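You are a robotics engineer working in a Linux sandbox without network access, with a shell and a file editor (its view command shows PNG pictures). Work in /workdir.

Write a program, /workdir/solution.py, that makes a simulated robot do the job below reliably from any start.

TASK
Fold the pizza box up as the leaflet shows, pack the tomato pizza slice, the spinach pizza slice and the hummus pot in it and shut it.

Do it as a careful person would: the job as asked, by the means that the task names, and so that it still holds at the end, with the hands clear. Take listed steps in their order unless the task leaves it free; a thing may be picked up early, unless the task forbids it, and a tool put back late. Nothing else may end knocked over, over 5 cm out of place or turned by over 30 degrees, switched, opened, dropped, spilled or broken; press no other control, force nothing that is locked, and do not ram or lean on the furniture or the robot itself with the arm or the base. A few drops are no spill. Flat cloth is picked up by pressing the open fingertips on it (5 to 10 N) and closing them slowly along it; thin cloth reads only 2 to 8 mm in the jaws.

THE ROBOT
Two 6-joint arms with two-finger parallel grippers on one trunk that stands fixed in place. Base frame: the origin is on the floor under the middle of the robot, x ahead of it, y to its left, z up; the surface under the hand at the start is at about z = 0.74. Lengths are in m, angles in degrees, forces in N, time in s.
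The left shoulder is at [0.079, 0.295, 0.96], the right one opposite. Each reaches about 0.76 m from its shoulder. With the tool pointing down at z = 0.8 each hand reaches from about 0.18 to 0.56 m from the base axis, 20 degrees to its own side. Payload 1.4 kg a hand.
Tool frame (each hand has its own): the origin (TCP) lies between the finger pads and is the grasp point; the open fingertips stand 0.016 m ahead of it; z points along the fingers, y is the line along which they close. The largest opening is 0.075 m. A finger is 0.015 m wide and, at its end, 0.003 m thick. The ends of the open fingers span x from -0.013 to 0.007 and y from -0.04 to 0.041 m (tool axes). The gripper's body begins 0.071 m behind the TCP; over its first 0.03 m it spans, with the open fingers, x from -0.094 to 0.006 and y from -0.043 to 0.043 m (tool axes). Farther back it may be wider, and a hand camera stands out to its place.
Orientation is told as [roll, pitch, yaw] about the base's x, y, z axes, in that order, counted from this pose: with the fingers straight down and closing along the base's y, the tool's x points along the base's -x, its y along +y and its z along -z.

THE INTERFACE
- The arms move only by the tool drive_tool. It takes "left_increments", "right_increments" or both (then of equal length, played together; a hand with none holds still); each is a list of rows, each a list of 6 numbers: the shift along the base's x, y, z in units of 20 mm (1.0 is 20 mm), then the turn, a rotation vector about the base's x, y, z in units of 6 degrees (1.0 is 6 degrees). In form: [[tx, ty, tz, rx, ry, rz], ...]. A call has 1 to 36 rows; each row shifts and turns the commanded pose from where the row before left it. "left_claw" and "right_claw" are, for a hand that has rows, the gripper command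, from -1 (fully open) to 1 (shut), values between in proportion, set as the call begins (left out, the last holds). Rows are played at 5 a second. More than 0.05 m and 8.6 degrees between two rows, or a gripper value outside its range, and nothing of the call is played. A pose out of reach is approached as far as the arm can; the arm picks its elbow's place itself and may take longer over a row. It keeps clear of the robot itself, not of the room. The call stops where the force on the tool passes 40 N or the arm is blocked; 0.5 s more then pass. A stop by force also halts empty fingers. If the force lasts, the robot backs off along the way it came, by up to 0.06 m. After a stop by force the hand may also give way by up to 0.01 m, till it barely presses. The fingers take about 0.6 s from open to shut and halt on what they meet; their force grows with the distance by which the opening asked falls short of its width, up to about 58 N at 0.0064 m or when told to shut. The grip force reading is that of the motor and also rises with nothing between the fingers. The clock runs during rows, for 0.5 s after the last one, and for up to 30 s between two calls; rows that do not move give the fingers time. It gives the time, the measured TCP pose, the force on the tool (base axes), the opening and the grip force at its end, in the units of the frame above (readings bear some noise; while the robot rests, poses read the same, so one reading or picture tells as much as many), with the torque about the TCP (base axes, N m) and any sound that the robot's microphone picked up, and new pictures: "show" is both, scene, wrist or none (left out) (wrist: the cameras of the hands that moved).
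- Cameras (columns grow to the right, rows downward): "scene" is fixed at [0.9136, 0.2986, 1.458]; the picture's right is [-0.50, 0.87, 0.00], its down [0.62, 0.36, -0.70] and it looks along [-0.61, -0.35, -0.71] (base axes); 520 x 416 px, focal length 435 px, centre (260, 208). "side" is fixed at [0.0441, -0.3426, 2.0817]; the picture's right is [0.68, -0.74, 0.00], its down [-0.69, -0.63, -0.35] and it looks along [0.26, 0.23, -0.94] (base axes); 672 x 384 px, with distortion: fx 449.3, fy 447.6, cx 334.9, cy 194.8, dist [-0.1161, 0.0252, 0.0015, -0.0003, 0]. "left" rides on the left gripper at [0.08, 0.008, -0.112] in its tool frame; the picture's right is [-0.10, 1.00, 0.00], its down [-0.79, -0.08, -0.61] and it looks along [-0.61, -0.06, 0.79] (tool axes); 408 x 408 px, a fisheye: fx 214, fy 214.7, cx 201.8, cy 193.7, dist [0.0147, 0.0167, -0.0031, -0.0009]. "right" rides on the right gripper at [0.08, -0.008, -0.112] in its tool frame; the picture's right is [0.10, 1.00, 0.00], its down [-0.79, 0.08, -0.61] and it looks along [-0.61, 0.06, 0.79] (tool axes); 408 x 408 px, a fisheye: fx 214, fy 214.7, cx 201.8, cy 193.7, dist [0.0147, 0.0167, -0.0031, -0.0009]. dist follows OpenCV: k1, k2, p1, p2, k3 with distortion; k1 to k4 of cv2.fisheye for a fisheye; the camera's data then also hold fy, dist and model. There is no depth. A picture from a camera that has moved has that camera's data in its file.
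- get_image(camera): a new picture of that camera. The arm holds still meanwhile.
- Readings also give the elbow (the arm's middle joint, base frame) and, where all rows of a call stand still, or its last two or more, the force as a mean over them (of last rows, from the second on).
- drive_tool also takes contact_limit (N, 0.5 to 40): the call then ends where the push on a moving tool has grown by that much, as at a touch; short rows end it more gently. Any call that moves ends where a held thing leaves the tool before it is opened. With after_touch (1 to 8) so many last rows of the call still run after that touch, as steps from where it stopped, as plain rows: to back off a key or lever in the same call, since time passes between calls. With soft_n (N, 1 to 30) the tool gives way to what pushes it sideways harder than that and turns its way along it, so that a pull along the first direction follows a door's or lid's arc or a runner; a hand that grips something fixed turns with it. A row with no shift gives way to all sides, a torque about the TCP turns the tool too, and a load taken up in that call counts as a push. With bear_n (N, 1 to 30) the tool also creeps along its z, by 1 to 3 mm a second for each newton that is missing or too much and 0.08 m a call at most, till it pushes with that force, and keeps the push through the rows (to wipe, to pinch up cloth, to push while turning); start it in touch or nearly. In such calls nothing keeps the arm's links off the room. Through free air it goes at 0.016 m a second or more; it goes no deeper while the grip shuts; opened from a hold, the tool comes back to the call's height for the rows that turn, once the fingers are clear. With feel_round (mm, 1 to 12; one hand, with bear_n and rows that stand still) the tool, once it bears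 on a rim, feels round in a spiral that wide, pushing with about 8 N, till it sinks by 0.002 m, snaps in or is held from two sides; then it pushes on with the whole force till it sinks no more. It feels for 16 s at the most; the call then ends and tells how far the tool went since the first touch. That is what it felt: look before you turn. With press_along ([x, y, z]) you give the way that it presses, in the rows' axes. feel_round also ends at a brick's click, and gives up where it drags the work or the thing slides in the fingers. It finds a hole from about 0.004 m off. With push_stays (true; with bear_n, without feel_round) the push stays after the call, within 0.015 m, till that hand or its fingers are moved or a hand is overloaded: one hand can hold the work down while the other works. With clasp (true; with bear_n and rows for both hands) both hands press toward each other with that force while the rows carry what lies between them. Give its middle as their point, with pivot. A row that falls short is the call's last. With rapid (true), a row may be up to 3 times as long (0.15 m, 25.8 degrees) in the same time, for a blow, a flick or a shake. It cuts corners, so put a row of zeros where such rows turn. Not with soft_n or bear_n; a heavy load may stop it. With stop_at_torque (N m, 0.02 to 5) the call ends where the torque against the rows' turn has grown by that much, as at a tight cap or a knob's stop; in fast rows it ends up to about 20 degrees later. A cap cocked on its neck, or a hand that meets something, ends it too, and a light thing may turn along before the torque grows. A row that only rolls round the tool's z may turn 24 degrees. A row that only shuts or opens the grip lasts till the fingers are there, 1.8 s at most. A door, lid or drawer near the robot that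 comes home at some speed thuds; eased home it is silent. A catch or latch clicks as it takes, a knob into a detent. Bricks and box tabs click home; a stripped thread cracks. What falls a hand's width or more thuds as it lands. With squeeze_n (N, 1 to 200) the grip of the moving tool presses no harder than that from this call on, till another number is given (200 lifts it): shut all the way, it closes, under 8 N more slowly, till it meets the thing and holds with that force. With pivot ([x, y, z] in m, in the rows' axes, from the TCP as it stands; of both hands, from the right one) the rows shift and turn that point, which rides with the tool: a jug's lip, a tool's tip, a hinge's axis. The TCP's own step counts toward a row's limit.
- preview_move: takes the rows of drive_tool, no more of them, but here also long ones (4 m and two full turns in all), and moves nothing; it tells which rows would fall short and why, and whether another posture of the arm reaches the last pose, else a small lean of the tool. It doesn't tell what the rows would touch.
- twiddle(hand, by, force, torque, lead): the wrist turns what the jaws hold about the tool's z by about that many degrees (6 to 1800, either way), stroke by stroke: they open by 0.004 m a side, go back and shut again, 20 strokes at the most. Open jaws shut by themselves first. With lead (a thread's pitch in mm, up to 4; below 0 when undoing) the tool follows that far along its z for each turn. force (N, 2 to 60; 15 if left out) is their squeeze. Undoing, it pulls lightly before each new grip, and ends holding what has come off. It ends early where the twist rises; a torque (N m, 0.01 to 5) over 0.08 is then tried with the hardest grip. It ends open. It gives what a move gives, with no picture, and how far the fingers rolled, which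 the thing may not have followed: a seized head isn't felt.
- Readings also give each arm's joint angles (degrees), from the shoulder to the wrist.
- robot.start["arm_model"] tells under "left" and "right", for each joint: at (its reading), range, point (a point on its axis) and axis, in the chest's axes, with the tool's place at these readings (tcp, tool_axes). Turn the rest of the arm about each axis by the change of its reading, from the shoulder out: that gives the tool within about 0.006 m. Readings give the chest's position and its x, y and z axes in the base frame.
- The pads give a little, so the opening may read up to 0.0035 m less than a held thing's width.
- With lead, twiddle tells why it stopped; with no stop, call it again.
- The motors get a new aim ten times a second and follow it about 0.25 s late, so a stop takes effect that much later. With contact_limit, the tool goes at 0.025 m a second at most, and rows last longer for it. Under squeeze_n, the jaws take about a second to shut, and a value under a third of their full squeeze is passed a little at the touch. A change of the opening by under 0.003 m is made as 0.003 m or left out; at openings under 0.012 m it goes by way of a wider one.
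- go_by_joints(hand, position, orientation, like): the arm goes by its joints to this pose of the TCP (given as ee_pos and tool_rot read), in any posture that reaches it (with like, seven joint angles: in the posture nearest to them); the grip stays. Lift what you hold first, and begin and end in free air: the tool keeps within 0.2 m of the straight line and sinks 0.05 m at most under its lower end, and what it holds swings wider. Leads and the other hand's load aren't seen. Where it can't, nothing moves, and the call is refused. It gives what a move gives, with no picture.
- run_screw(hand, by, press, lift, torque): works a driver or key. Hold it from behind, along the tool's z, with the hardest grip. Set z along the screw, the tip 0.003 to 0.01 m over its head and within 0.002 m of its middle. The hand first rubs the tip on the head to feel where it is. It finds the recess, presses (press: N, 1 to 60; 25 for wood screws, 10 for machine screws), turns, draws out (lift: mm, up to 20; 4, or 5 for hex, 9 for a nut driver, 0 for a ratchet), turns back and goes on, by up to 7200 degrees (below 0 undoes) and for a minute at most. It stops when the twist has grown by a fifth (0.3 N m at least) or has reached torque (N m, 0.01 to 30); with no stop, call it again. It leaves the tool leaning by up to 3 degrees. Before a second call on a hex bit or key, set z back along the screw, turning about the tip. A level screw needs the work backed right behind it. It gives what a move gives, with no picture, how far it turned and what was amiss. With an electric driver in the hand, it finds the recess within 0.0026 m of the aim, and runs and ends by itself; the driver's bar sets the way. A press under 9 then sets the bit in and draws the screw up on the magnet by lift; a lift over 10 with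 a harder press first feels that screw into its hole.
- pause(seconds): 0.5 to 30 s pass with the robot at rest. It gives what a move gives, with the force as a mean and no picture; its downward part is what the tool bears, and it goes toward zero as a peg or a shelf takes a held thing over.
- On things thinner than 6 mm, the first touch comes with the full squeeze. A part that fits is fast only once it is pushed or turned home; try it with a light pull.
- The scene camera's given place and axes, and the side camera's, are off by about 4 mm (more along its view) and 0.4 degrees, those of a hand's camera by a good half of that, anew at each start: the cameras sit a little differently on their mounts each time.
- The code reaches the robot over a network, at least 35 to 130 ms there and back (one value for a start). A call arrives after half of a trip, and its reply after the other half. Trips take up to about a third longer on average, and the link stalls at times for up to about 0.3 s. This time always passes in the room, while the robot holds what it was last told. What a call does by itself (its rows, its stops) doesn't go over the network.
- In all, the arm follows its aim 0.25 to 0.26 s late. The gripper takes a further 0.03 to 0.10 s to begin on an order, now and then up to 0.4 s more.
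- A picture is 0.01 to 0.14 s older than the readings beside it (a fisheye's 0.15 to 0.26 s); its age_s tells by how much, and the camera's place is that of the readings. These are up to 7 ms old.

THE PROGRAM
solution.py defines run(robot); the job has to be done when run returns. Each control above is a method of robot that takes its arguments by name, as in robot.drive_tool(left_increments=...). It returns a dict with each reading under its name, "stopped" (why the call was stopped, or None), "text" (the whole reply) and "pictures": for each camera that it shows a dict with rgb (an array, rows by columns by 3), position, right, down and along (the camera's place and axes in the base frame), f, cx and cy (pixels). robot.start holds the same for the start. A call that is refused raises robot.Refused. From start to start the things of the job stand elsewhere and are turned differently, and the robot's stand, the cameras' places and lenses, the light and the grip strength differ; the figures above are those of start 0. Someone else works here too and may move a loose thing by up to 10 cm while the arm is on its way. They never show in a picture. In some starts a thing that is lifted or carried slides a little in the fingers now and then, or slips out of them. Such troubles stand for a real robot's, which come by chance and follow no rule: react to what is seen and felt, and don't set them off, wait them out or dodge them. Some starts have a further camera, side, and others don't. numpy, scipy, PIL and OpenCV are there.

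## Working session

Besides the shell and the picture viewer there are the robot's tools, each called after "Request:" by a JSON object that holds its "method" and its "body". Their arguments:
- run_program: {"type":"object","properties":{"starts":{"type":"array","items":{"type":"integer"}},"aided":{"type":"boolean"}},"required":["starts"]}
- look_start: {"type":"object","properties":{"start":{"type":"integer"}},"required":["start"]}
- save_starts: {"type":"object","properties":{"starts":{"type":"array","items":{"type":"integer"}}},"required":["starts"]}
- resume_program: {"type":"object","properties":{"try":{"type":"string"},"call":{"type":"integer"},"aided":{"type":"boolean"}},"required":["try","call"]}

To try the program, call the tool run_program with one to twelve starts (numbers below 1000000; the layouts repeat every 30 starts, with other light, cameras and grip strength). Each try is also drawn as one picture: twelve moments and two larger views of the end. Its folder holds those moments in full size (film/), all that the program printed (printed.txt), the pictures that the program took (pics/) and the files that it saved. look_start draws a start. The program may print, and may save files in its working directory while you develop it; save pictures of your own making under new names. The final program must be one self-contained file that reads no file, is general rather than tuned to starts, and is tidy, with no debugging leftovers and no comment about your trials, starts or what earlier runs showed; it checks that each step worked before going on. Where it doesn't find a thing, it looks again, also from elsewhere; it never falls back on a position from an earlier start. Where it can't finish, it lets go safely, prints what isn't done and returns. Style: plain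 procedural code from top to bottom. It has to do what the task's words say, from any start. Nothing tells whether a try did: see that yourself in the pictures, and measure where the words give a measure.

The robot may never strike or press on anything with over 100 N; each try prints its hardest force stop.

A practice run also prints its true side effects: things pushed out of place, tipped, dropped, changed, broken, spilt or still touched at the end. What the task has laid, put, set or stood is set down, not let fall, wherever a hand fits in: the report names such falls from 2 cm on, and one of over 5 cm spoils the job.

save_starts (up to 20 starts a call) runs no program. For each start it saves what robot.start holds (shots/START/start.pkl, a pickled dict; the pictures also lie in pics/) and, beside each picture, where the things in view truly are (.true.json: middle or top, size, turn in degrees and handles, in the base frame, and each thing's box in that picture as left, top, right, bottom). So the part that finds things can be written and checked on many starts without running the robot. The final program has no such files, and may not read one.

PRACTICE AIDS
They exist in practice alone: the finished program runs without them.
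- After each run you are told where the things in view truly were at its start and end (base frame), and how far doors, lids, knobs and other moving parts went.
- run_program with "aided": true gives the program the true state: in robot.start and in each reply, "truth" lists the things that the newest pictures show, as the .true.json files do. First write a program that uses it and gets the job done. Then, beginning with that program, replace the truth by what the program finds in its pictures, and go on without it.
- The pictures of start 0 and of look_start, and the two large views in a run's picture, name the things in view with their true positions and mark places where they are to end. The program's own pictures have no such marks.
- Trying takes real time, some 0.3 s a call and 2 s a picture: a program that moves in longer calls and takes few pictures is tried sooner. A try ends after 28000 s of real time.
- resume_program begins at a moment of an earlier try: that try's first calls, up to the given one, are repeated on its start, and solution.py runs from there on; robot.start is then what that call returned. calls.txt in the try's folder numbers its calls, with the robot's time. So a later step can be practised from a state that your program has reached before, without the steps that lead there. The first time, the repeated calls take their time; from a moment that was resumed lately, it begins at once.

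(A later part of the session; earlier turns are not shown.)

```bash
cd /workdir && ls && wc -l src/*.py && cat build.py && cat tmp/s.sh tmp/o.sh && cat tmp/all.txt
```

```text
build.py
final.py
lib.py
old
pics
runs
shots
solution.py
src
start0
tmp
   160 src/a_geom.py
   391 src/b_track.py
   331 src/c_arm.py
   232 src/d_see.py
   220 src/dev.py
   161 src/e_place.py
   392 src/f_fold.py
   267 src/g_pack.py
   110 src/h_shut.py
    58 src/i_main.py
  2322 total
#!/usr/bin/env python3
"""build.py            -> solution.py is the final program
   build.py 'code'     -> the final program + src/dev.py, whose run() executes the code given"""
import re, sys, glob, os
parts = sorted(glob.glob('/workdir/src/[a-z]_*.py'))
text = ''
for p in parts:
    s = re.sub(r'^from [a-z]_\w+ import \*\n+', '', open(p).read(), flags=re.M)
    text += s.rstrip('\n') + '\n\n\n'
text = text.rstrip('\n') + '\n'
open('/workdir/final.py', 'w').write(text)
dev = open('/workdir/src/dev.py').read()
open('/workdir/lib.py', 'w').write(text + '\n\n' + dev)
if len(sys.argv) > 1:
    body = sys.argv[1] if sys.argv[1] != '-' else sys.stdin.read()
    text += '\n\n' + dev + '\n\ndef script():\n' + ''.join('    ' + l + '\n' for l in body.strip('\n').split('\n')) + '\n\nrun = dev_run\n'
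open('/workdir/solution.py', 'w').write(text)
compile(text, 'solution.py', 'exec')
print(len(open('/workdir/final.py').read().split('\n')), 'lines')
#!/bin/bash
# s.sh RUN : one line per start
for d in $(ls -d /workdir/runs/$1_start* | sort -t t -k4 -n); do
  echo "$(basename $d): $(grep -E '^> |^ *! |DONE|Error|STOPPED' $d/out.txt | grep -v '^ *> clear' | sed -E -e 's/^> (raise_|fold_|stand_)?//' -e 's/ pizza slice//' -e 's/ +/ /g' -e 's/STOPPED stopped in row [0-9]+/STOP/' | cut -c1-75 | uniq | tr '\n' ';') $(tail -1 $d/out.txt | cut -c5-)"
done
#!/bin/bash
# o.sh RUN_START [from] [to] [width]
d=$(ls -d /workdir/runs/*$1 | tail -1); sed -n "${2:-1},${3:-400}p" $d/out.txt | sed -E -e 's/ +/ /g' -e 's/\[ /[/g' -e 's/ \]/]/g' -e 's/\. / /g' -e 's/\.\]/]/g' -e 's/ box \[[^]]*\] -?[0-9]+//' | cut -c1-${4:-170}
try:
    survey()
    for step in (raise_near_side, raise_far_side, fold_ears, fold_front, raise_lid_parts, stand_back):
        until_done(step, step.__name__, 3)
    for name in 2 * list(PLACES):
        if not lies_well(name):
            until_done(lambda: pack(name), name, 4)
    print(food_truth())
    until_done(shut_lid, "lid", 3)
    print("ALL DONE", food_truth())
except NotDone as e:
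    print("NOT DONE", e)
clear_hands()
```

```bash
cd /workdir && cat src/a_geom.py src/c_arm.py
```

```text
import re

import numpy as np
import cv2
from scipy.optimize import lsq_linear
from scipy.spatial import cKDTree
from scipy.spatial.transform import Rotation


# ---------------------------------------------------------------- poses

def unit(v):
    v = np.asarray(v, float)
    return v / np.linalg.norm(v)


def cosd(angle):
    return np.cos(np.radians(angle))


def sind(angle):
    return np.sin(np.radians(angle))


def mm(*values):
    return np.array(values, float) / 1000


def turn(vector_deg):
    return cv2.Rodrigues(np.radians(np.asarray(vector_deg, float)))[0]


def turn_vector(matrix):
    return Rotation.from_matrix(matrix).as_rotvec(degrees=True)


def pose(position=(0, 0, 0), matrix=None):
    T = np.eye(4)
    T[:3, 3] = position
    if matrix is not None:
        T[:3, :3] = matrix
    return T


def inverse(T):
    return pose(-T[:3, :3].T @ T[:3, 3], T[:3, :3].T)


def apply(T, points):
    return np.asarray(points, float) @ T[:3, :3].T + T[:3, 3]


def about(point, vector_deg):
    """The motion that turns space about a line through a point."""
    R = turn(vector_deg)
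    return pose(np.asarray(point, float) - R @ np.asarray(point, float), R)


def tool_matrix(roll, pitch, yaw):
    return Rotation.from_euler("xyz", [roll, pitch, yaw], degrees=True).as_matrix() @ np.diag([-1.0, 1.0, -1.0])


def read_pose(reply, hand):
    return pose(reply[hand + "_ee_pos"], tool_matrix(*reply[hand + "_tool_rot"]))


# ---------------------------------------------------------------- cameras

def camera_pose(picture):
    axes = np.stack([picture["right"], picture["down"], picture["along"]], 1)
    u, _, vt = np.linalg.svd(axes)
    return pose(picture["position"], u @ vt)


def project(picture, points):
    """Pixels of points that are given in the camera's own frame."""
    x, y, z = points[..., 0], points[..., 1], points[..., 2]
    if picture.get("model") == "fisheye":
        k = picture["dist"]
        r = np.hypot(x, y) + 1e-12
        angle = np.minimum(np.arctan2(r, z), 1.5)
        a2 = angle * angle
        scale = angle * (1 + a2 * (k[0] + a2 * (k[1] + a2 * (k[2] + a2 * k[3])))) / r
        x, y = x * scale, y * scale
    else:
        z = np.maximum(z, 1e-3)
        x, y = np.clip(x / z, -1.5, 1.5), np.clip(y / z, -1.5, 1.5)
        if picture.get("dist") is not None:
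            k1, k2, p1, p2, k3 = picture["dist"]
            r2 = x * x + y * y
            scale = 1 + r2 * (k1 + r2 * (k2 + r2 * k3))
            x, y = (x * scale + 2 * p1 * x * y + p2 * (r2 + 2 * x * x),
                    y * scale + p1 * (r2 + 2 * y * y) + 2 * p2 * x * y)
    return np.stack([picture["f"] * x + picture["cx"], picture.get("fy", picture["f"]) * y + picture["cy"]], -1)


def sample(image, pixels):
    flat = pixels.reshape(-1, pixels.shape[-2], 2).astype(np.float32)
    values = cv2.remap(image, flat[..., 0], flat[..., 1], cv2.INTER_LINEAR, borderMode=cv2.BORDER_CONSTANT)
    return values.reshape(pixels.shape[:-1] + image.shape[2:])


# ---------------------------------------------------------------- the blank
# Box frame, in m: origin on the table under the floor's middle, x to the far side wall, y to the front wall.

CARD = 0.0026
MID = CARD / 2


def mirrored(half):
    return half + [(-x, y) for x, y in reversed(half)]


def blank_panels():
    """name: (parent, point on the crease, axis of the fold, outline), as the blank lies flat."""
    panels = {
        "floor": (None, (0, 0), (1, 0), mirrored([(91.5, -81.5), (91.5, 81.5)])),
        "front": ("floor", (0, 81.5), (1, 0), mirrored([(91.5, 81.5), (91.5, 130.6)])),
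        "top": ("front", (0, 130.6), (1, 0), mirrored([(88.2, 130.6), (88.2, 137.4)])),
        "inner": ("top", (0, 137.4), (1, 0), mirrored([(88.2, 137.4), (86.2, 184.2), (67, 184.2), (65, 187),
                                                        (35, 187), (33, 184.2)])),
        "back": ("floor", (0, -81.5), (-1, 0), mirrored([(91.5, -130.8), (91.5, -81.5)])),
        "lid": ("back", (0, -130.8), (-1, 0), mirrored([(87, -284.2), (87, -130.8)])),
        "flap": ("lid", (0, -284.2), (-1, 0), mirrored([(70.5, -324.5), (82, -284.2)])),
    }
    for name, s in (("far", 1), ("near", -1)):
        def side(points):
            return [(s * x, y) for x, y in points][::s]
        panels[name + " side"] = ("floor", (s * 91.5, 0), (0, -s),
                                  side([(91.5, -78.3), (140.6, -78.3), (140.6, 78.3), (91.5, 78.3)]))
        panels[name + " front ear"] = (name + " side", (0, 78.3), (1, 0),
                                       side([(94.5, 78.3), (138.8, 78.3), (138.8, 119), (128, 137.5), (94.5, 137.5)]))
        panels[name + " back ear"] = (name + " side", (0, -78.3), (-1, 0),
                                      side([(94.5, -133.5), (128, -133.5), (138.8, -115), (138.8, -78.3), (94.5, -78.3)]))
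        panels[name + " wing"] = ("lid", (s * 87, 0), (0, -s),
                                  side([(87, -275.7), (127.6, -261), (127.6, -180), (116.3, -157.7), (104.3, -143.7), (87, -135)]))
    return {name: (parent, np.array([*point, 0]) / 1000 + [0, 0, MID], np.array([*axis, 0.0]), np.array(outline) / 1000)
            for name, (parent, point, axis, outline) in panels.items()}


PANELS = blank_panels()
HINGES = [name for name in PANELS if name != "floor"]


def panel_poses(angles):
    """For each panel, the motion that takes it from where it lies flat to where it stands at these fold angles."""
    poses = {"floor": np.eye(4)}
    for name in HINGES:
        parent, point, axis, _ = PANELS[name]
        poses[name] = poses[parent] @ about(point, axis * angles.get(name, 0.0))
    return poses


def inside(outline, points):
    """Which of the points lie within a polygon."""
    a, b = outline, np.roll(outline, -1, 0)
    x, y = points[..., 0, None], points[..., 1, None]
    spans = (a[:, 1] > y) != (b[:, 1] > y)
    cross = a[:, 0] + (y - a[:, 1]) * (b[:, 0] - a[:, 0]) / (b[:, 1] - a[:, 1] + 1e-15)
    return (spans & (x < cross)).sum(-1) % 2 == 1
from b_track import *


# ---------------------------------------------------------------- the arms

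HANDS = ("left", "right")
JOINTS = [0, 1, 3, 4, 5, 6]
STIFFNESS = np.array([80.0, 80, 80, 10, 10, 10])       # N m per radian
FLEX = np.array([0.03, 0.035, 0.065, 0.065, 0.1, 0])   # the share of a joint's give that its reading misses
MOST_LEAD, MOST_GAP = 12.0, 0.11                       # how far a command may lead: degrees a joint, m at the tool
STRETCHED = 24.0                                       # degrees: an elbow straighter than this is of no use
TIP = (0, 0, 16)                                       # mm: between the fingertips, in the tool's frame
WIDEST = 75.0                                          # mm
TABLE = 0.74

world = {}                                             # the robot, its last reply and all that is known of the scene


class Halted(Exception):
    """A move ended against something, or what the hand worked on was not as it should be."""


class NotDone(Exception):
    """A step could not be finished."""


def start_arms(robot):
    reply = robot.start
    world.update(robot=robot, reply=reply, heard="")
    for hand in HANDS:
        model = reply["arm_model"][hand]
        chest = pose(reply["chest position"], np.array(reply["chest axes"]).T)
        u, _, vt = np.linalg.svd(chest[:3, :3] @ np.array(model["tool_axes"]).T)
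        world[hand] = {
            "points": apply(chest, np.array(model["point"])[JOINTS]),
            "axes": np.array([unit(chest[:3, :3] @ model["axis"][k]) for k in JOINTS]),
            "at": np.array(model["at"])[JOINTS], "range": np.array(model["range"])[JOINTS],
            "tool": pose(apply(chest, model["tcp"]), u @ vt),
            "command": read_pose(reply, hand), "adrift": False,
            "offset": np.zeros(6),                     # true joint angles less those read
            "lag": np.array([[0.33, 1.05, 0.45, 0.55, 0.75, 0.45],           # command less reading, turning up
                             [-0.37, -1.15, -0.9, -0.47, -0.8, -0.6]]),      # and turning down
            "push": np.zeros(6),                       # force and torque that the tool is asked to exert
        }
        world[hand]["range"][2, 0] = STRETCHED


def forward(hand, joints):
    """The tool's pose at these joint angles, and its Jacobian."""
    arm = world[hand]
    T, points, axes = np.eye(4), [], []
    for point, axis, angle in zip(arm["points"], arm["axes"], joints - arm["at"]):
        points.append(apply(T, point))
        axes.append(T[:3, :3] @ axis)
        T = T @ about(point, axis * angle)
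    T = T @ arm["tool"]
    return T, np.hstack([np.cross(axes, T[:3, 3] - points), axes]).T


def pose_error(goal, T):
    return np.r_[goal[:3, 3] - T[:3, 3], cv2.Rodrigues(goal[:3, :3] @ T[:3, :3].T)[0].ravel()]


def solve(hand, goal, joints):
    """Joint angles for a tool pose, from a guess near by, and whether they meet it."""
    for _ in range(25):
        T, J = forward(hand, joints)
        error = pose_error(goal, T)
        if np.abs(error).max() < 2e-5:
            return joints, True
        step = np.degrees(np.linalg.solve(J.T @ J + 1e-6 * np.eye(6), J.T @ error))
        joints = joints + step / max(1.0, np.abs(step).max() / 25)
    return joints, False


def reach_for(hand, goal, joints):
    """Joint angles for the next pose of a path; at the end of its reach, the tool leans rather than falls short."""
    limits = world[hand]["range"] + world[hand]["offset"][:, None] + [2, -2]
    found, met = solve(hand, goal, joints)
    if met and np.array_equal(found, np.clip(found, *limits.T)):
        return found
    weight = np.repeat([1, 0.04], 3)
    for _ in range(8):
        T, J = forward(hand, joints)
        error = pose_error(goal, T) * weight
        bounds = np.radians(limits.T - joints)
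        joints = joints + 0.7 * np.degrees(lsq_linear(J * weight[:, None], error, bounds, "bvls").x)
    if np.linalg.norm(error) > 0.015:
        raise Halted("a pose is out of reach")
    return joints


def joint_room(hand, goal):
    """By how many degrees the joints stay within their ranges at a pose; below zero where it is out of reach."""
    arm = world[hand]
    way = goal[:3, 3] - arm["points"][0]
    heading = np.degrees(np.arctan2(way[1], way[0])) * np.sign(arm["axes"][0][2])
    joints, met = solve(hand, goal, np.array([heading, 45.0, 90, 45, 90, 0]))
    joints = (joints - arm["offset"] + 180) % 360 - 180
    return np.minimum(joints - arm["range"][:, 0], arm["range"][:, 1] - joints).min() if met else -90.0


def read_joints(hand):
    reply = world["reply"]
    return solve(hand, read_pose(reply, hand), np.array(reply[hand + "_joint angles"])[JOINTS])[0]


def give(hand, joints, push):
    """How far each joint's command has to lead for the tool to push with this force and torque."""
    J = forward(hand, joints)[1]
    lead = J.T @ push / STIFFNESS
    return np.degrees(lead) / max(1.0, np.degrees(np.abs(lead).max()) / MOST_LEAD, np.linalg.norm(J[:3] @ lead) / MOST_GAP)


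def true_joints(hand):
    joints = read_joints(hand) + world[hand]["offset"]
    return joints - FLEX * give(hand, joints, world[hand]["push"])


def true_pose(hand):
    return forward(hand, true_joints(hand))[0]


def correct(hand, T, joints):
    """Learn the joints' offsets from where the tool is found to be at these angles."""
    world[hand]["offset"] = world[hand]["offset"] + solve(hand, T, joints)[0] - joints


def opening(hand):
    return world["reply"][hand + "_opening"] * 1000


def wrench(T, at, force):
    """Force and torque about the TCP, for a force in the box's axes at a point of the tool (mm), and a torque if given."""
    load = (np.r_[force, 0, 0, 0][:6].reshape(2, 3) @ world["box"][:3, :3].T).ravel()
    return load + np.r_[0, 0, 0, np.cross(T[:3, :3] @ mm(*at), load[:3])]


def between(a, b, step, turn_step=4.0):
    """Poses from after a up to b, evenly spaced."""
    shift, spin = b[:3, 3] - a[:3, 3], turn_vector(b[:3, :3] @ a[:3, :3].T)
    count = int(max(1, np.ceil(np.linalg.norm(shift) / step), np.ceil(np.linalg.norm(spin) / turn_step)))
    return [pose(a[:3, 3] + shift * k / count, turn(spin * k / count) @ a[:3, :3]) for k in range(1, count + 1)]


def command_pose(hand, joints):
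    limits = world[hand]["range"]
    return forward(hand, np.clip(joints, limits[:, 0] + 1.5, limits[:, 1] - 1.5))[0]


def commands_for(hand, path, pushes):
    """Commands that make the soft, rubbing joints follow a path of true poses and exert the given pushes."""
    arm = world[hand]
    joints = [true_joints(hand)]
    for goal in path:
        joints.append(reach_for(hand, goal, joints[-1]))
    joints = np.array(joints)
    loads = [(1 + FLEX) * give(hand, q, push) for q, push in zip(joints, [arm["push"]] + pushes)]
    steps = np.diff(joints, axis=0)
    middle, half = arm["lag"].mean(0), (arm["lag"][0] - arm["lag"][1]) / 2
    aims, lead = [], np.zeros(6)
    for k in range(len(steps)):
        ahead = steps[k:k + 3].sum(0) if k + 1 < len(steps) else steps[max(0, k - 2):].sum(0)
        lead = np.where(np.abs(ahead) > 0.06, np.sign(ahead), lead * 0.7)
        if k == 0:
            aims.append(joints[0] + middle + half * lead * 0.8 + loads[0])
        aims.append(joints[k + 1] + middle + half * lead + loads[k + 1])
    arm["push"] = pushes[-1]
    return [command_pose(hand, q - arm["offset"]) for q in aims], joints


def play(commands, jaws=None, **options):
    """Send lists of commanded poses, one for each hand that moves. Gives whether all of it was played."""
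    rows = {}
    for hand, poses in commands.items():
        rows[hand] = []
        for goal in poses:
            for T in between(world[hand]["command"], goal, 0.045, 8.0):
                error = pose_error(T, world[hand]["command"])
                rows[hand].append(np.r_[error[:3] / 0.02, np.degrees(error[3:]) / 6].round(5).tolist())
                world[hand]["command"] = T
    count = max(len(r) for r in rows.values())
    for first in range(0, count, 36):
        call = dict(options)
        for hand, r in rows.items():
            call[hand + "_increments"] = (r + [[0.0] * 6] * (count - len(r)))[first:first + 36]
            if jaws and hand in jaws:
                call[hand + "_claw"] = float(np.clip(1 - 2 * jaws[hand] / WIDEST, -1, 1))
        reply = world["reply"] = world["robot"].drive_tool(**call)
        world["heard"] += " ".join(line for line in reply["text"].split("\n") if line.startswith("heard"))
        if reply["stopped"]:
            held = {hand: world[hand]["push"] for hand in HANDS}
            for hand in HANDS:
                world[hand].update(command=read_pose(reply, hand), push=np.zeros(6), adrift=False)
            for hand in HANDS:
                if hand not in commands and held[hand].any():
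                    lean_on(hand, held[hand])
            if "left the tool" not in reply["stopped"]:
                raise Halted(reply["stopped"])
            return False
        for hand, short in re.findall(r"(left|right) hand out of reach[^:]*: row ([\d, ]+)", reply["text"]):
            if int(short.split(",")[-1]) == len(call.get(hand + "_increments", ())):
                world[hand]["adrift"] = True
                raise Halted("a pose was out of reach")
    return True


def restart_command(hand):
    """Make the commanded pose known again after the arm has fallen short of it."""
    reply = world["reply"]
    world["reply"] = world["robot"].go_by_joints(hand=hand, position=reply[hand + "_ee_pos"], orientation=reply[hand + "_tool_rot"],
                                                 like=reply[hand + "_joint angles"])
    world[hand].update(command=read_pose(reply, hand), push=np.zeros(6), adrift=False)


def lean_on(hand, push):
    """Exert a force and torque from where the tool stands."""
    arm, joints = world[hand], true_joints(hand)
    arm["push"] = push
    play({hand: [command_pose(hand, joints - arm["offset"] + arm["lag"].mean(0) + (1 + FLEX) * give(hand, joints, push))]})


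def follow(hand, path, push=(0, 0, 0), at=TIP, jaws=None, rest=1, fade=4, **options):
    """Take the tool along true poses, one a row, while its push (N, box axes) goes over to the given ones."""
    arm = world[hand]
    forces = np.broadcast_to(np.asarray(push, float), (len(path), np.shape(push)[-1]))
    for _ in range(4):
        shares = np.minimum(1, np.arange(1, len(path) + 1) / min(len(path), fade))
        pushes = [arm["push"] * (1 - share) + share * wrench(T, at, force) for T, force, share in zip(path, forces, shares)]
        commands, joints = commands_for(hand, path, pushes)
        if play({hand: commands + commands[-1:] * rest}, None if jaws is None else {hand: jaws}, **options):
            return joints
        here = true_pose(hand)
        nearest = np.argmin([np.linalg.norm(pose_error(T, here) * [1, 1, 1, 0.1, 0.1, 0.1]) for T in path])
        left = np.minimum(np.arange(nearest, max(len(path), nearest + 3)), len(path) - 1)
        path, forces = [path[k] for k in left], forces[left]
    raise Halted("the move was cut short again and again")


def stay(hand, rows, push=(0, 0, 0), **options):
    follow(hand, [true_pose(hand)] * rows, push, **options)


def move(hand, *goals, step=0.02, **options):
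    """Go through free air by way of these poses, easing in at the end, and learn how far the joints lag."""
    arm, path = world[hand], [true_pose(hand)]
    for goal in goals:
        if len(path) == 1 or np.abs(pose_error(goal, path[-1])).max() > 1e-4:
            path += between(path[-1], goal, step, 5.0)
    last = pose_error(path[-1], path[-2])
    ending = [pose(path[-1][:3, 3] - last[:3] * f, turn(-np.degrees(last[3:]) * f) @ path[-1][:3, :3]) for f in (0.45, 0.15, 0)]
    joints = follow(hand, path[1:-1] + ending, **options)
    if len(joints) > 4 and "push" not in options and not arm["adrift"]:
        reached = read_joints(hand)
        lag, last = solve(hand, arm["command"], reached)[0] - reached, joints[-1] - joints[-4]
        for j in np.where((np.abs(last) > 0.4) & (np.abs(last) < 5))[0]:
            way = int(last[j] < 0)
            if abs(lag[j] - arm["lag"][way, j]) < 1.0:
                arm["lag"][way, j] += 0.3 * np.clip(lag[j] - arm["lag"][way, j], -0.5, 0.5)


def settle(hand, goal, within=1.2):
    """Nudge the tool till it is within so many mm of its goal; a joint that has hardly any way to go is left alone."""
    arm = world[hand]
    weight = np.array([1000, 1000, 700, 60, 60, 40.0])
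    middle, half = arm["lag"].mean(0), (arm["lag"][0] - arm["lag"][1]) / 2
    for _ in range(4):
        joints = read_joints(hand)
        T, J = forward(hand, joints + arm["offset"])
        error = pose_error(goal, T) * weight
        if np.linalg.norm(error[:3]) < within and np.linalg.norm(error[3:]) < 1.5:
            break
        used = np.ones(6, bool)
        while True:
            step = np.zeros(6)
            step[used] = np.degrees(np.linalg.lstsq(J[:, used] * weight[:, None], error, rcond=0.002)[0])
            size = np.where(used, np.abs(step), np.inf)
            if size.min() > 0.2 or used.sum() == 2:
                break
            used[size.argmin()] = False
        aims = [joints + middle + f * step + g * half * np.sign(step) for f, g in ((0, 0.6), (0.6, 0.9), (1, 0.95))]
        play({hand: [command_pose(hand, q) for q in aims]})


def steer(hand, path, pushes, at=TIP, extra=(0, 0, 0), gain=0.5, **options):
    """Follow a short stretch in touch with the work. Gives the push to add on the next one, to make up what it fell short."""
    pushes = np.array(pushes, float)
    pushes[..., :3] += extra
    follow(hand, path, pushes, at, **options)
    T, J = forward(hand, true_joints(hand))
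    J = J[:3] + np.cross(J[3:].T, T[:3, :3] @ mm(*at)).T
    short = apply(path[-1], mm(*at)) - apply(T, mm(*at))
    more = np.clip(gain * np.linalg.solve(J @ (J / STIFFNESS).T, short) @ world["box"][:3, :3], -1.5, 1.5)
    world[hand]["push"] = world[hand]["push"] + wrench(T, at, more)
    return extra + more


# Poses over the box are given in mm in its frame.

def facing(yaw=0, lean=0, tilt=0):
    """The tool's axes: turned by yaw, its fingertips tilted away from the robot and then leant toward the front wall."""
    return turn([lean, 0, 0]) @ turn([0, -tilt, 0]) @ tool_matrix(0, 0, yaw)


def spot(point, axes, at=TIP, frame=None):
    """The tool's pose that has a point of it at a place over the box, or in another frame."""
    return (world["box"] if frame is None else frame) @ pose(mm(*point) - axes @ mm(*at), axes)


def where(hand, at=TIP):
    return apply(inverse(world["box"]) @ true_pose(hand), mm(*at)) * 1000


def raised(T, height):
    return pose(mm(0, 0, height)) @ T


def lifted(T, height):
    """The pose, raised if need be till the fingertips are so many mm over the table."""
    return raised(T, max(0, height - (apply(T, mm(*TIP))[2] - TABLE) * 1000))


def approach(hand, goal, height=105, **options):
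    """Go to a pose by way of a safe height."""
    move(hand, lifted(true_pose(hand), height), lifted(goal, height), goal, step=0.03, **options)


def stretches(way, rows):
    """The rows of numbers that lead evenly from each line of a table to the next."""
    way = np.array(way, float)
    return [np.linspace(a, b, rows + 1)[1:] for a, b in zip(way, way[1:])]
```

```bash
cd /workdir && cat src/d_see.py src/e_place.py
```

```text
from c_arm import *


# ---------------------------------------------------------------- looking

JOINT_DOUBT = np.array([0.3, 0.5, 0.5, 0.8, 0.8, 0.8])     # degrees by which a joint's offset may change between looks
LOOKOUTS = ((0.36, 0.33, 20, -10), (0.47, 0.12, 28, -10), (0.36, 0.0, 10, -10), (0.26, 0.17, 0, 0), (0.52, 0.0, 35, -25))
CELLS = np.stack(np.meshgrid(np.arange(0.15, 0.8, 0.01), np.arange(0.06, 0.5, 0.01), TABLE + np.arange(0.005, 0.1, 0.015), indexing="ij"), -1)


def view_of(camera, picture, doubt=1.0):
    if camera in HANDS:
        T, J = forward(camera, true_joints(camera))
        J = J * np.repeat([np.pi / 180, 1], 3)[:, None] * JOINT_DOUBT * doubt
        view = make_view(picture, T @ world[camera]["mount"], T[:3, 3], J @ J.T + np.diag(np.repeat([0.001, 0.1], 3)) ** 2)
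        return dict(view, camera=camera, joints=true_joints(camera))
    T = world["cameras"].get(camera, camera_pose(picture))
    spread = [0.001, 0.06] if camera in world["cameras"] else [0.004, 0.35]
    return dict(make_view(picture, T, T[:3, 3], np.diag(np.repeat(spread, 3)) ** 2), camera=camera)


def take_view(camera, doubt=1.0):
    return view_of(camera, world["robot"].get_image(camera=camera)["pictures"][camera], doubt)


def adopt(view):
    """Keep what a fit has shown about a camera's place."""
    if view["camera"] in HANDS:
        correct(view["camera"], view["pose"] @ inverse(world[view["camera"]]["mount"]), view["joints"])
    else:
        world["cameras"].setdefault(view["camera"], view["pose"])


def level(T):
    return pose([*T[:2, 3], TABLE], turn([0, 0, heading(T)]))


def heading(T):
    return np.degrees(np.arctan2(T[1, 0], T[0, 0]))


def expect(name, angle, doubt):
    """Note the angle that a crease should have now, for the next look to check."""
    world["angles"][name], world["doubts"][name], world["play"][name] = float(angle), doubt, 2.0


def track(**angles):
    """Note the angles that the hands hold these creases at, so nearly that the next look only has to adjust them."""
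    for name, angle in angles.items():
        world["angles"][name], world["play"][name] = float(angle), 1.5 if name == "back" else 4.0
        world["doubts"].pop(name, None)


def best_angles(views, box, angles, name):
    """Try all angles of a crease that is in doubt; those of the front and back walls go together with the bend above."""
    def rated(tries, index, reach):
        surprise = np.array([sum((one[key] - world["angles"][key]) ** 2 for key in one) for one in tries]) / world["doubts"][name] ** 2
        return scan_angles(views, box, [{**angles, **one} for one in tries], index, reach) - np.minimum(4, surprise / 2)

    def refined(one):
        spread = {**dict.fromkeys(HINGES, 0.1), **dict.fromkeys(one, 6.0)}
        found = fit_box([dict(view) for view in views], box, {**angles, **one}, [1e-4] * 3 + [0.01] * 3, spread, (8, 6, 4, 2))[1]
        return {key: found[key] for key in one}

    index = EDGES[edges_moved_by([name]) & ~edges_moved_by({"flap"} & set(world["doubts"]) - {name})]
    if name not in ("front", "back"):
        tries = [{name: angle} for angle in np.arange(-60 if "ear" in name else 0, 150, 2.0)]
        return tries[np.argmax(np.convolve(np.pad(rated(tries, index, 1.5), 1, "edge"), [1, 2, 1], "valid"))]
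    best = []
    for walls in np.arange(0, 108, 3.0).reshape(-1, 4):
        tries = [{"front": wall, "top": bend / 2, "inner": bend / 2} if name == "front" else {"back": wall, "lid": bend / 2}
                 for wall in walls[walls < 97] for bend in np.arange(0, 196, 6.0)]
        best.append(refined(tries[np.argmax(rated(tries, index[::2], 3.0))]))
    return best[np.argmax(rated(best, index, 1.5))]


def fit_state(views, box, shift):
    """The box's pose and angles that fit the views best, and the share of its edges that are found with them."""
    angles, doubts = dict(world["angles"]), world["doubts"]
    box_spread = [shift, shift, 0.0002, 0.1, 0.1, shift * 300]
    sure = EDGES[~edges_moved_by(doubts)]
    box, angles, _ = fit_box(views, box, angles, box_spread, world["play"], (14, 9, 6, 4), sure)
    scanned = [name for name in HINGES if name in doubts and name not in ("top", "inner")]
    for name in scanned * min(len(scanned), 2):
        angles.update(best_angles(views, box, angles, name))
    box, angles, _ = fit_box(views, box, angles, box_spread, {**world["play"], **dict.fromkeys(doubts, 6.0)}, (4, 3, 2))
    found, due = edge_support(views, box, angles)
    return box, angles, found.sum() / (due.sum() + 10)


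def look(*cameras, shift=0.002):
    """Take pictures and bring up to date where the box and the hands are; search if the box is not where it was."""
    views = [take_view(camera) for camera in cameras]
    given = [view["pose"] for view in views]
    box, angles, share = fit_state(views, world["box"], shift)
    if share < 0.56:
        others = [dict(view, pose=T) for view, T in zip(views, given)]
        others += [take_view(camera) for camera in world["cameras"] if camera not in cameras]
        again = fit_state(others, search_box(others, world["box"], world["angles"], 0.14, 30), 0.01)
        if again[2] > share:
            views, (box, angles, share) = others, again
    world["share"] = share
    if share < 0.45:
        raise Halted("the box was not seen")
    moved = np.linalg.norm(box[:2, 3] - world["box"][:2, 3])
    world.update(box=level(box), angles=angles, doubts={})
    for view in views:
        adopt(view)
    if moved > 0.03 + shift:
        raise Halted("the box has been moved")
    return views


def calibrate_mount(hand, reply):
    """Measure a hand camera's place from a picture of its open fingers, and keep the clearest result."""
    arm, picture = world[hand], reply["pictures"][hand]
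    given = inverse(read_pose(reply, hand)) @ camera_pose(picture)
    mount, share = fit_mount(picture, given, 1 if hand == "right" else -1)
    if share > arm.get("mount share", -1):
        arm["mount"], arm["mount share"] = mount if share > 0.5 else given, share


def over_table(x, y, z, tilt=0, yaw=0):
    return pose([x, y, z], turn([0, 0, yaw]) @ facing(tilt=tilt))


def find_blank():
    """Find the flat blank with all cameras, and with it where each camera truly is. Gives the views."""
    for x, y in ((0.29, 0.0), (0.25, 0.12), (0.33, -0.06)):
        move("right", over_table(x, -0.24 - y / 2, 0.97, 10), jaws=WIDEST, step=0.035)
        move("left", over_table(x, 0.13 + y, 0.97, 10), jaws=WIDEST, step=0.035)
        world["cameras"] = {}
        fixed = [take_view(camera) for camera in world["robot"].start["pictures"] if camera not in HANDS]
        box = search_box(fixed, pose([0.44, -0.12, TABLE]), world["angles"], 0.28, 180)
        views = list(fixed)
        for hand in HANDS:
            reply = dict(world["reply"], **world["robot"].get_image(camera=hand))
            calibrate_mount(hand, reply)
            view = view_of(hand, reply["pictures"][hand], 3.0)
            view["pose"] = box @ inverse(search_box([view], box, world["angles"], 0.06, 8)) @ view["pose"]
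            fit_box([view], box, world["angles"], [1e-4] * 3 + [0.01] * 3, world["play"], (14, 9, 6, 4))
            views.append(view)
        box, _, share = fit_state(views, box, 0.02)
        if share > 0.6:
            world["box"] = level(box)
            for view in views:
                adopt(view)
            return views
    raise NotDone("the box's blank was not found")


def table_end(views, axis, places, across):
    """Where along x or y, among these places, the pale table begins."""
    points = np.full((len(places), len(across), 3), TABLE)
    points[..., axis], points[..., 1 - axis] = places[:, None], across
    step, score = np.eye(3)[axis] * 0.008, 0
    for view in views:
        pale = 1 - ramp(view["brown"], 0.15, 0.3)
        score = score + (seen_at(view, pale * view["free"], points + step) * seen_at(view, 1 - pale, points - step)).mean(1)
    score = np.convolve(score, [1, 2, 3, 2, 1], "same") / 9
    return places[score.argmax()] if score.max() > 0.25 else places[0]


def box_points(box):
    """Points along the edges of the box as it is folded now, if it stood at this place."""
    panels = placed_panels(box, world["angles"])[EDGE_PANEL[::2]]
    return np.einsum("nij,nj->ni", panels[:, :3, :3], EDGE_POINT[::2]) + panels[:, :3, 3]


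def food_rim(name, T, margin=0.0):
    """Points round the top and the bottom of a piece."""
    size = FOOD_SIZE[name]
    corners = np.sign(RING[3::6]) * (size / 2 + margin)
    rim = RING * (size[0] / 2 + margin) if name == POT else np.linspace(corners, np.roll(corners, 1, 0), 20).reshape(-1, 3)
    return apply(T, np.vstack([rim, rim - [0, 0, size[2]]]))


def carve(view):
    """Strike out of the map of other things all cells through which a view shows the table, the blank or the food."""
    shapes = [apply(T, np.c_[outline, np.zeros(len(outline))])
              for T, (_, _, _, outline) in zip(placed_panels(world["box"], world["angles"]), PANELS.values())]
    known = np.zeros(view["brown"].shape, np.uint8)
    for shape in shapes + [food_rim(name, T, 0.008) for name, T in world["food"].items()]:
        rim = np.linspace(shape, np.roll(shape, 1, 0), 6).reshape(-1, 3)
        pixels = project(view["picture"], apply(inverse(view["pose"]), rim))
        cv2.fillConvexPoly(known, cv2.convexHull(pixels.round().astype(np.int32)), 1)
    clear = view["free"] * np.maximum(cv2.dilate(known, np.ones((5, 5), np.uint8)), view["brown"] < 0.27)
    world["taken"] &= seen_at(view, clear.astype(np.float32), CELLS) < 0.5


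def obstacles(without=None):
    """A search tree of points on the things on the table: all but the box, or all but one piece of food."""
    taken = np.logical_or.accumulate(world["taken"][..., ::-1], 2)[..., ::-1] & world["taken"][..., :1]
    points = [CELLS[cv2.morphologyEx(taken.astype(np.uint8), cv2.MORPH_OPEN, np.ones((2, 2), np.uint8), anchor=(0, 0)) > 0], [[0, 0, 0]]]
    points += [food_rim(name, T, margin) for name, T in world["food"].items() if name != without for margin in (0, -0.012)]
    if without:
        points += [box_points(world["box"])] + [food_rim(name, world["box"] @ T) for name, T in world["packed"].items()]
    return cKDTree(np.vstack(points))


def in_box(T):
    return (np.abs(apply(inverse(world["box"]), T[:3, 3])[:2]) < (0.091, 0.081)).all()


def find_food(name, views, near=pose([0.5, 0.12, TABLE]), reach=0.34):
    """Search the table, or the neighbourhood of a place, for a piece of food. Gives whether it showed clearly."""
    T = level(near) @ pose([0, 0, FOOD_SIZE[name][2] + CARD * (reach < 0.2 and in_box(near))])
    T, score = search_food(views, name, T, reach, 180 if reach > 0.05 else 15)
    if score > 0.55:
        world["food"][name] = T
    return score > 0.55


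def survey():
    """Find the blank, the food, the table's ends and what else stands on it."""
    world.update(angles=dict.fromkeys(HINGES, 0.0), play=dict.fromkeys(HINGES, 0.2), doubts={}, food={}, packed={}, box=np.eye(4))
    for hand in HANDS:
        calibrate_mount(hand, world["robot"].start)
    views = find_blank()
    for x, y, tilt, yaw in LOOKOUTS[:2]:
        move("left", over_table(x, y, 0.98, tilt, yaw), step=0.035)
        views += look("left")[:1]
    for name in FOOD_SIZE:
        find_food(name, [view for view in views if view["camera"] != "right"])
    world["near edge"] = table_end(views, 0, np.arange(0.08, 0.45, 0.002), np.arange(-0.45, 0.3, 0.01))
    world["wall"] = table_end(views, 1, np.arange(-0.8, -0.3, 0.002), world["near edge"] + np.arange(0.02, 0.35, 0.01))
    world["far limit"] = box_points(world["box"])[:, 0].max() + 0.03
    world["taken"] = CELLS[..., 0] > world["near edge"] + 0.015
    for view in views:
        if view["camera"] in HANDS:
            carve(view)
    return views
from d_see import *


# ---------------------------------------------------------------- holding the box and sliding it to where it can be worked on

TRUNK = 0.187                                          # m: the least x for any part of a hand; more when it bears down
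FOLLOWS = 0.8                                          # the share of a drag under the fingertips that the blank goes along


def press_down(hand, u, v, axes, press, jaws=0):
    """Set the fingertips on a flat part of the box and bear down on it."""
    approach(hand, spot((u, v, 95), axes), jaws=jaws, squeeze_n=200)
    look(hand)
    move(hand, spot((u, v, 15), axes))
    settle(hand, spot((u, v, 15), axes), 2)
    move(hand, spot((u, v, 4.5), axes), step=0.004, push=(0, 0, 0))
    follow(hand, [spot((u, v, 4.5), axes)] * 4, (0, 0, -press / 2))
    brace(hand, (0, 0, -press))
    if np.linalg.norm(where(hand) - (u, v, 4)) > 20:
        raise Halted("the hand did not come down on the box")


def brace(hand, force):
    lean_on(hand, wrench(true_pose(hand), TIP, force))


def let_up(hand, height=100):
    T = true_pose(hand)
    follow(hand, [T] * 4 + [raised(T, 3), raised(T, 8)])
    move(hand, lifted(T, height))


def park(hand, **options):
    goal = over_table(0.3, 0.25 if hand == "left" else -0.28, 0.98, 15)
    if np.linalg.norm(true_pose(hand)[:3, 3] - goal[:3, 3]) > 0.02:
        approach(hand, goal, 225 if world["angles"]["back"] > 20 else 130, **options)


def hand_points(jaws):
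    """Points on the outside of a hand, in the tool's frame."""
    side = np.array([(7, jaws / 2 + 3, 16), (7, jaws / 2 + 24, -55), (7, 43, -100), (-94, 43, -100), (-94, 43, -65), (-8, jaws / 2 + 3, 16)])
    points = np.vstack([*np.linspace(side, np.roll(side, 1, 0), 6, endpoint=False), (92, 20, -100), (92, 20, -125), (-44, 40, -170), (-44, 45, -220)])
    return np.vstack([points, points * [1, -1, 1]]) / 1000


def clearance(things, points):
    """How many mm these points keep from the other things and from the wall."""
    return 1000 * min(things.query(points, distance_upper_bound=0.05)[0].min(), 0.05, points[:, 1].min() - world["wall"])


# For each stage: the best place for the box (x, y, heading), a point of it that the table has to bear,
# and the hands' hardest poses there (hand, fingertips, yaw, lean, tilt, jaws).
STATIONS = {
    "start": ((0.38, -0.135, 8), (-92, 0), [
        ("right", (-114, 0, 0), 90, 0, 0, 50), ("right", (-110, 0, 20), 90, 0, -42, 50), ("right", (-112, -35, 5), 90, 28, 0, 75),
        ("left", (0, 60, 3), 0, -35, 12, 0), ("left", (0, 60, 95), 0, -35, 12, 0)]),
    "sides": ((0.38, -0.135, 8), (-60, 50), [
        ("right", (121, 0, 0), 90, 0, 0, 62), ("right", (121, 0, 95), 90, 0, 0, 62),
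        ("right", (0, 166, 0), 0, 0, 0, 62), ("right", (0, 166, 95), 0, 0, 0, 62),
        ("right", (118, -35, 5), 90, 28, 0, 75), ("right", (-91, 0, 30), 90, 0, 0, 40), ("left", (-45, 50, 3), 0, -35, 0, 0)]),
    "ears": ((0.38, -0.135, 8), (-50, 0), [
        ("right", (88, 122, 31), -75, 0, 0, 50), ("right", (88, 122, 100), -75, 0, 0, 50), ("right", (100, -122, 100), 90, 0, 0, 50),
        ("right", (-92, -111, 31), -90, 0, 0, 50), ("right", (-100, 111, 100), 100, 0, 0, 50), ("right", (77, 36, 31), 72, 0, 0, 0),
        ("left", (55, 172, 3), 0, -42, 0, 0)]),
    "front": ((0.38, -0.135, 8), (-45, 80), [
        ("left", (-10, 197, 2), 0, -30, 0, 0), ("left", (-10, 131, 4), 0, 12, 15, 0), ("left", (-10, 104, 35), 0, -40, 15, 75),
        ("left", (-10, 68, 25), 0, 0, 15, 36), ("left", (-10, 78, 100), 0, 0, 15, 36), ("left", (-10, 110, 105), 0, 5, 15, 36),
        ("left", (0, 78, 90), -90, -8, 0, 60), ("right", (-10, -35, 3), 0, 17, 0, 0)]),
    "lid": ((0.38, -0.05, 6), (-87, -220), [
        ("right", (112, -220, 0), 90, 0, 0, 54), ("right", (112, -220, 95), 90, 0, 0, 54), ("right", (-105, -220, 18), 90, 0, -42, 42),
        ("right", (-107, -220, 0), 90, 0, 0, 42),
        ("right", (0, -309, 0), 0, 0, 0, 75), ("right", (-100, -187, 5), 90, 12, 0, 75), ("right", (-54, -304, 80), 0, 15, 30, 66),
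        ("right", (-20, -57, 215), 0, -22, 30, 0), ("right", (-20, -210, 160), 0, -52, 30, 0),
        ("left", (0, -58, 3), 0, -20, 8, 0), ("left", (0, -58, 95), 0, -20, 8, 0), ("left", (0, -10, 3), 0, -27, 8, 0)]),
    "pack": ((0.38, -0.05, 6), (-70, 0), [
        ("left", (-27, -37, 5), 0, 0, 21, 55), ("left", (-27, -37, 75), 0, 0, 7, 55), ("left", (53, -4, 5), 0, 0, 23, 60),
        ("left", (53, -4, 75), 0, 0, 23, 60)]),
    "shut": ((0.38, -0.05, 6), (-70, 0), [
        ("right", (0, -272, 205), 0, 15, 0, 0), ("right", (0, -246, 87), 0, 26, 0, 0), ("right", (0, -138, 90), 0, 45, 0, 75),
        ("right", (0, -38, 48), 0, 10, 0, 75), ("left", (0, 110, 38), 0, -33, 8, 0), ("left", (0, 70, 70), 0, -20, 8, 0)]),
}


def station_cost(stage, box, things, enough):
    """How ill a place for the box suits a stage: too near to things, the wall or the table's edge, or out of reach."""
    _, borne, poses = STATIONS[stage]
    edges, now = box_points(box), box_points(world["box"])
    short = [10 - clearance(things, edges), 1000 * (edges[:, 0].max() - world["far limit"]),
             12 - 1000 * (apply(box, mm(*borne, 0))[0] - world["near edge"]),
             min(6, clearance(things, now)) - clearance(things, np.vstack([box_points(T) for T in between(world["box"], box, 0.02, 6)]))]
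    cost = (np.maximum(0, short) ** 2).sum() / 2
    for hand, point, yaw, lean, tilt, jaws in poses:
        if cost < enough:
            T = spot(point, facing(yaw, lean, tilt), frame=box)
            points = apply(T, hand_points(jaws))
            cost += max(0, 10 - clearance(things, points), 1000 * (TRUNK - points[points[:, 2] < 0.88, 0].min(initial=1)) + 30 * (point[2] < 4)) ** 2 / 2
            cost += min(100, max(0, 4 - joint_room(hand, T)) ** 2)
    return cost


def choose_station(stage):
    """The place for the box that suits a stage best; where it stands, unless another is clearly better."""
    best, things, scale = STATIONS[stage][0], obstacles(), (0.025, 0.035, 7)
    spins = np.arange(-6, 5) * 4.0 if wall_stands() else heading(world["box"]) - best[2]
    steps = np.stack(np.meshgrid(np.arange(-6, 10) * 0.01, np.arange(-12, 10) * 0.0125, spins), -1).reshape(-1, 3)
    chosen = world["box"]
    steps = np.vstack([steps, np.r_[chosen[:2, 3], heading(chosen)] - best])
    costs = ((steps / scale)[:, :2 + wall_stands()] ** 2).sum(1)
    least = 0.8 * costs[-1] + station_cost(stage, chosen, things, np.inf) - 3
    for k in np.argsort(costs):
        if costs[k] < least:
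            x, y, angle = best + steps[k]
            box = pose([x, y, TABLE], turn([0, 0, angle]))
            cost = costs[k] + station_cost(stage, box, things, least - costs[k])
            if cost < least:
                chosen, least = box, cost
    return chosen


def wall_stands():
    return world["angles"]["near side"] > 70


def carry_box(goal):
    """Pinch the near side wall and take the box to another place."""
    def at(z):
        return spot((-91.5 - 36 * cosd(world["angles"]["near side"]), 0, z), facing(90))

    approach("right", at(90), jaws=40, squeeze_n=200)
    look("right")
    move("right", at(31), step=0.01)
    settle("right", at(30), 2)
    follow("right", [at(30)] * 5, jaws=0, squeeze_n=40)
    grip = inverse(world["box"]) @ true_pose("right")
    try:
        follow("right", [T @ grip for T in between(world["box"], goal, 0.008, 2.5)])
        settle("right", goal @ grip, 2)
    finally:
        world["box"] = level(true_pose("right") @ inverse(grip))
    stay("right", 3, jaws=40, squeeze_n=200)
    move("right", lifted(true_pose("right"), 110))
    look("right", shift=0.008)


def slide_blank(goal):
    """Slide the flat blank along under the fingertips; it follows them only in part, and does not turn."""
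    press_down("right", -20, -25, facing(0, 0, 12), 8)
    T, way = true_pose("right"), (goal - world["box"])[:3, 3]
    follow("right", between(T, pose(way / FOLLOWS) @ T, 0.003), 3.3 * unit(way) @ world["box"][:3, :3] - [0, 0, 8], fade=1)
    world["box"] = level(pose((true_pose("right") - T)[:3, 3] * FOLLOWS) @ world["box"])
    let_up("right", 130)
    look("right", shift=0.005 + 0.3 * np.linalg.norm(way))


def place_box(stage):
    for _ in range(4):
        goal = choose_station(stage)
        if np.linalg.norm(pose_error(goal, world["box"]) * [1, 1, 1, 0.2, 0.2, 0.2]) < 0.008:
            break
        park("left")
        (carry_box if wall_stands() else slide_blank)(goal)
```

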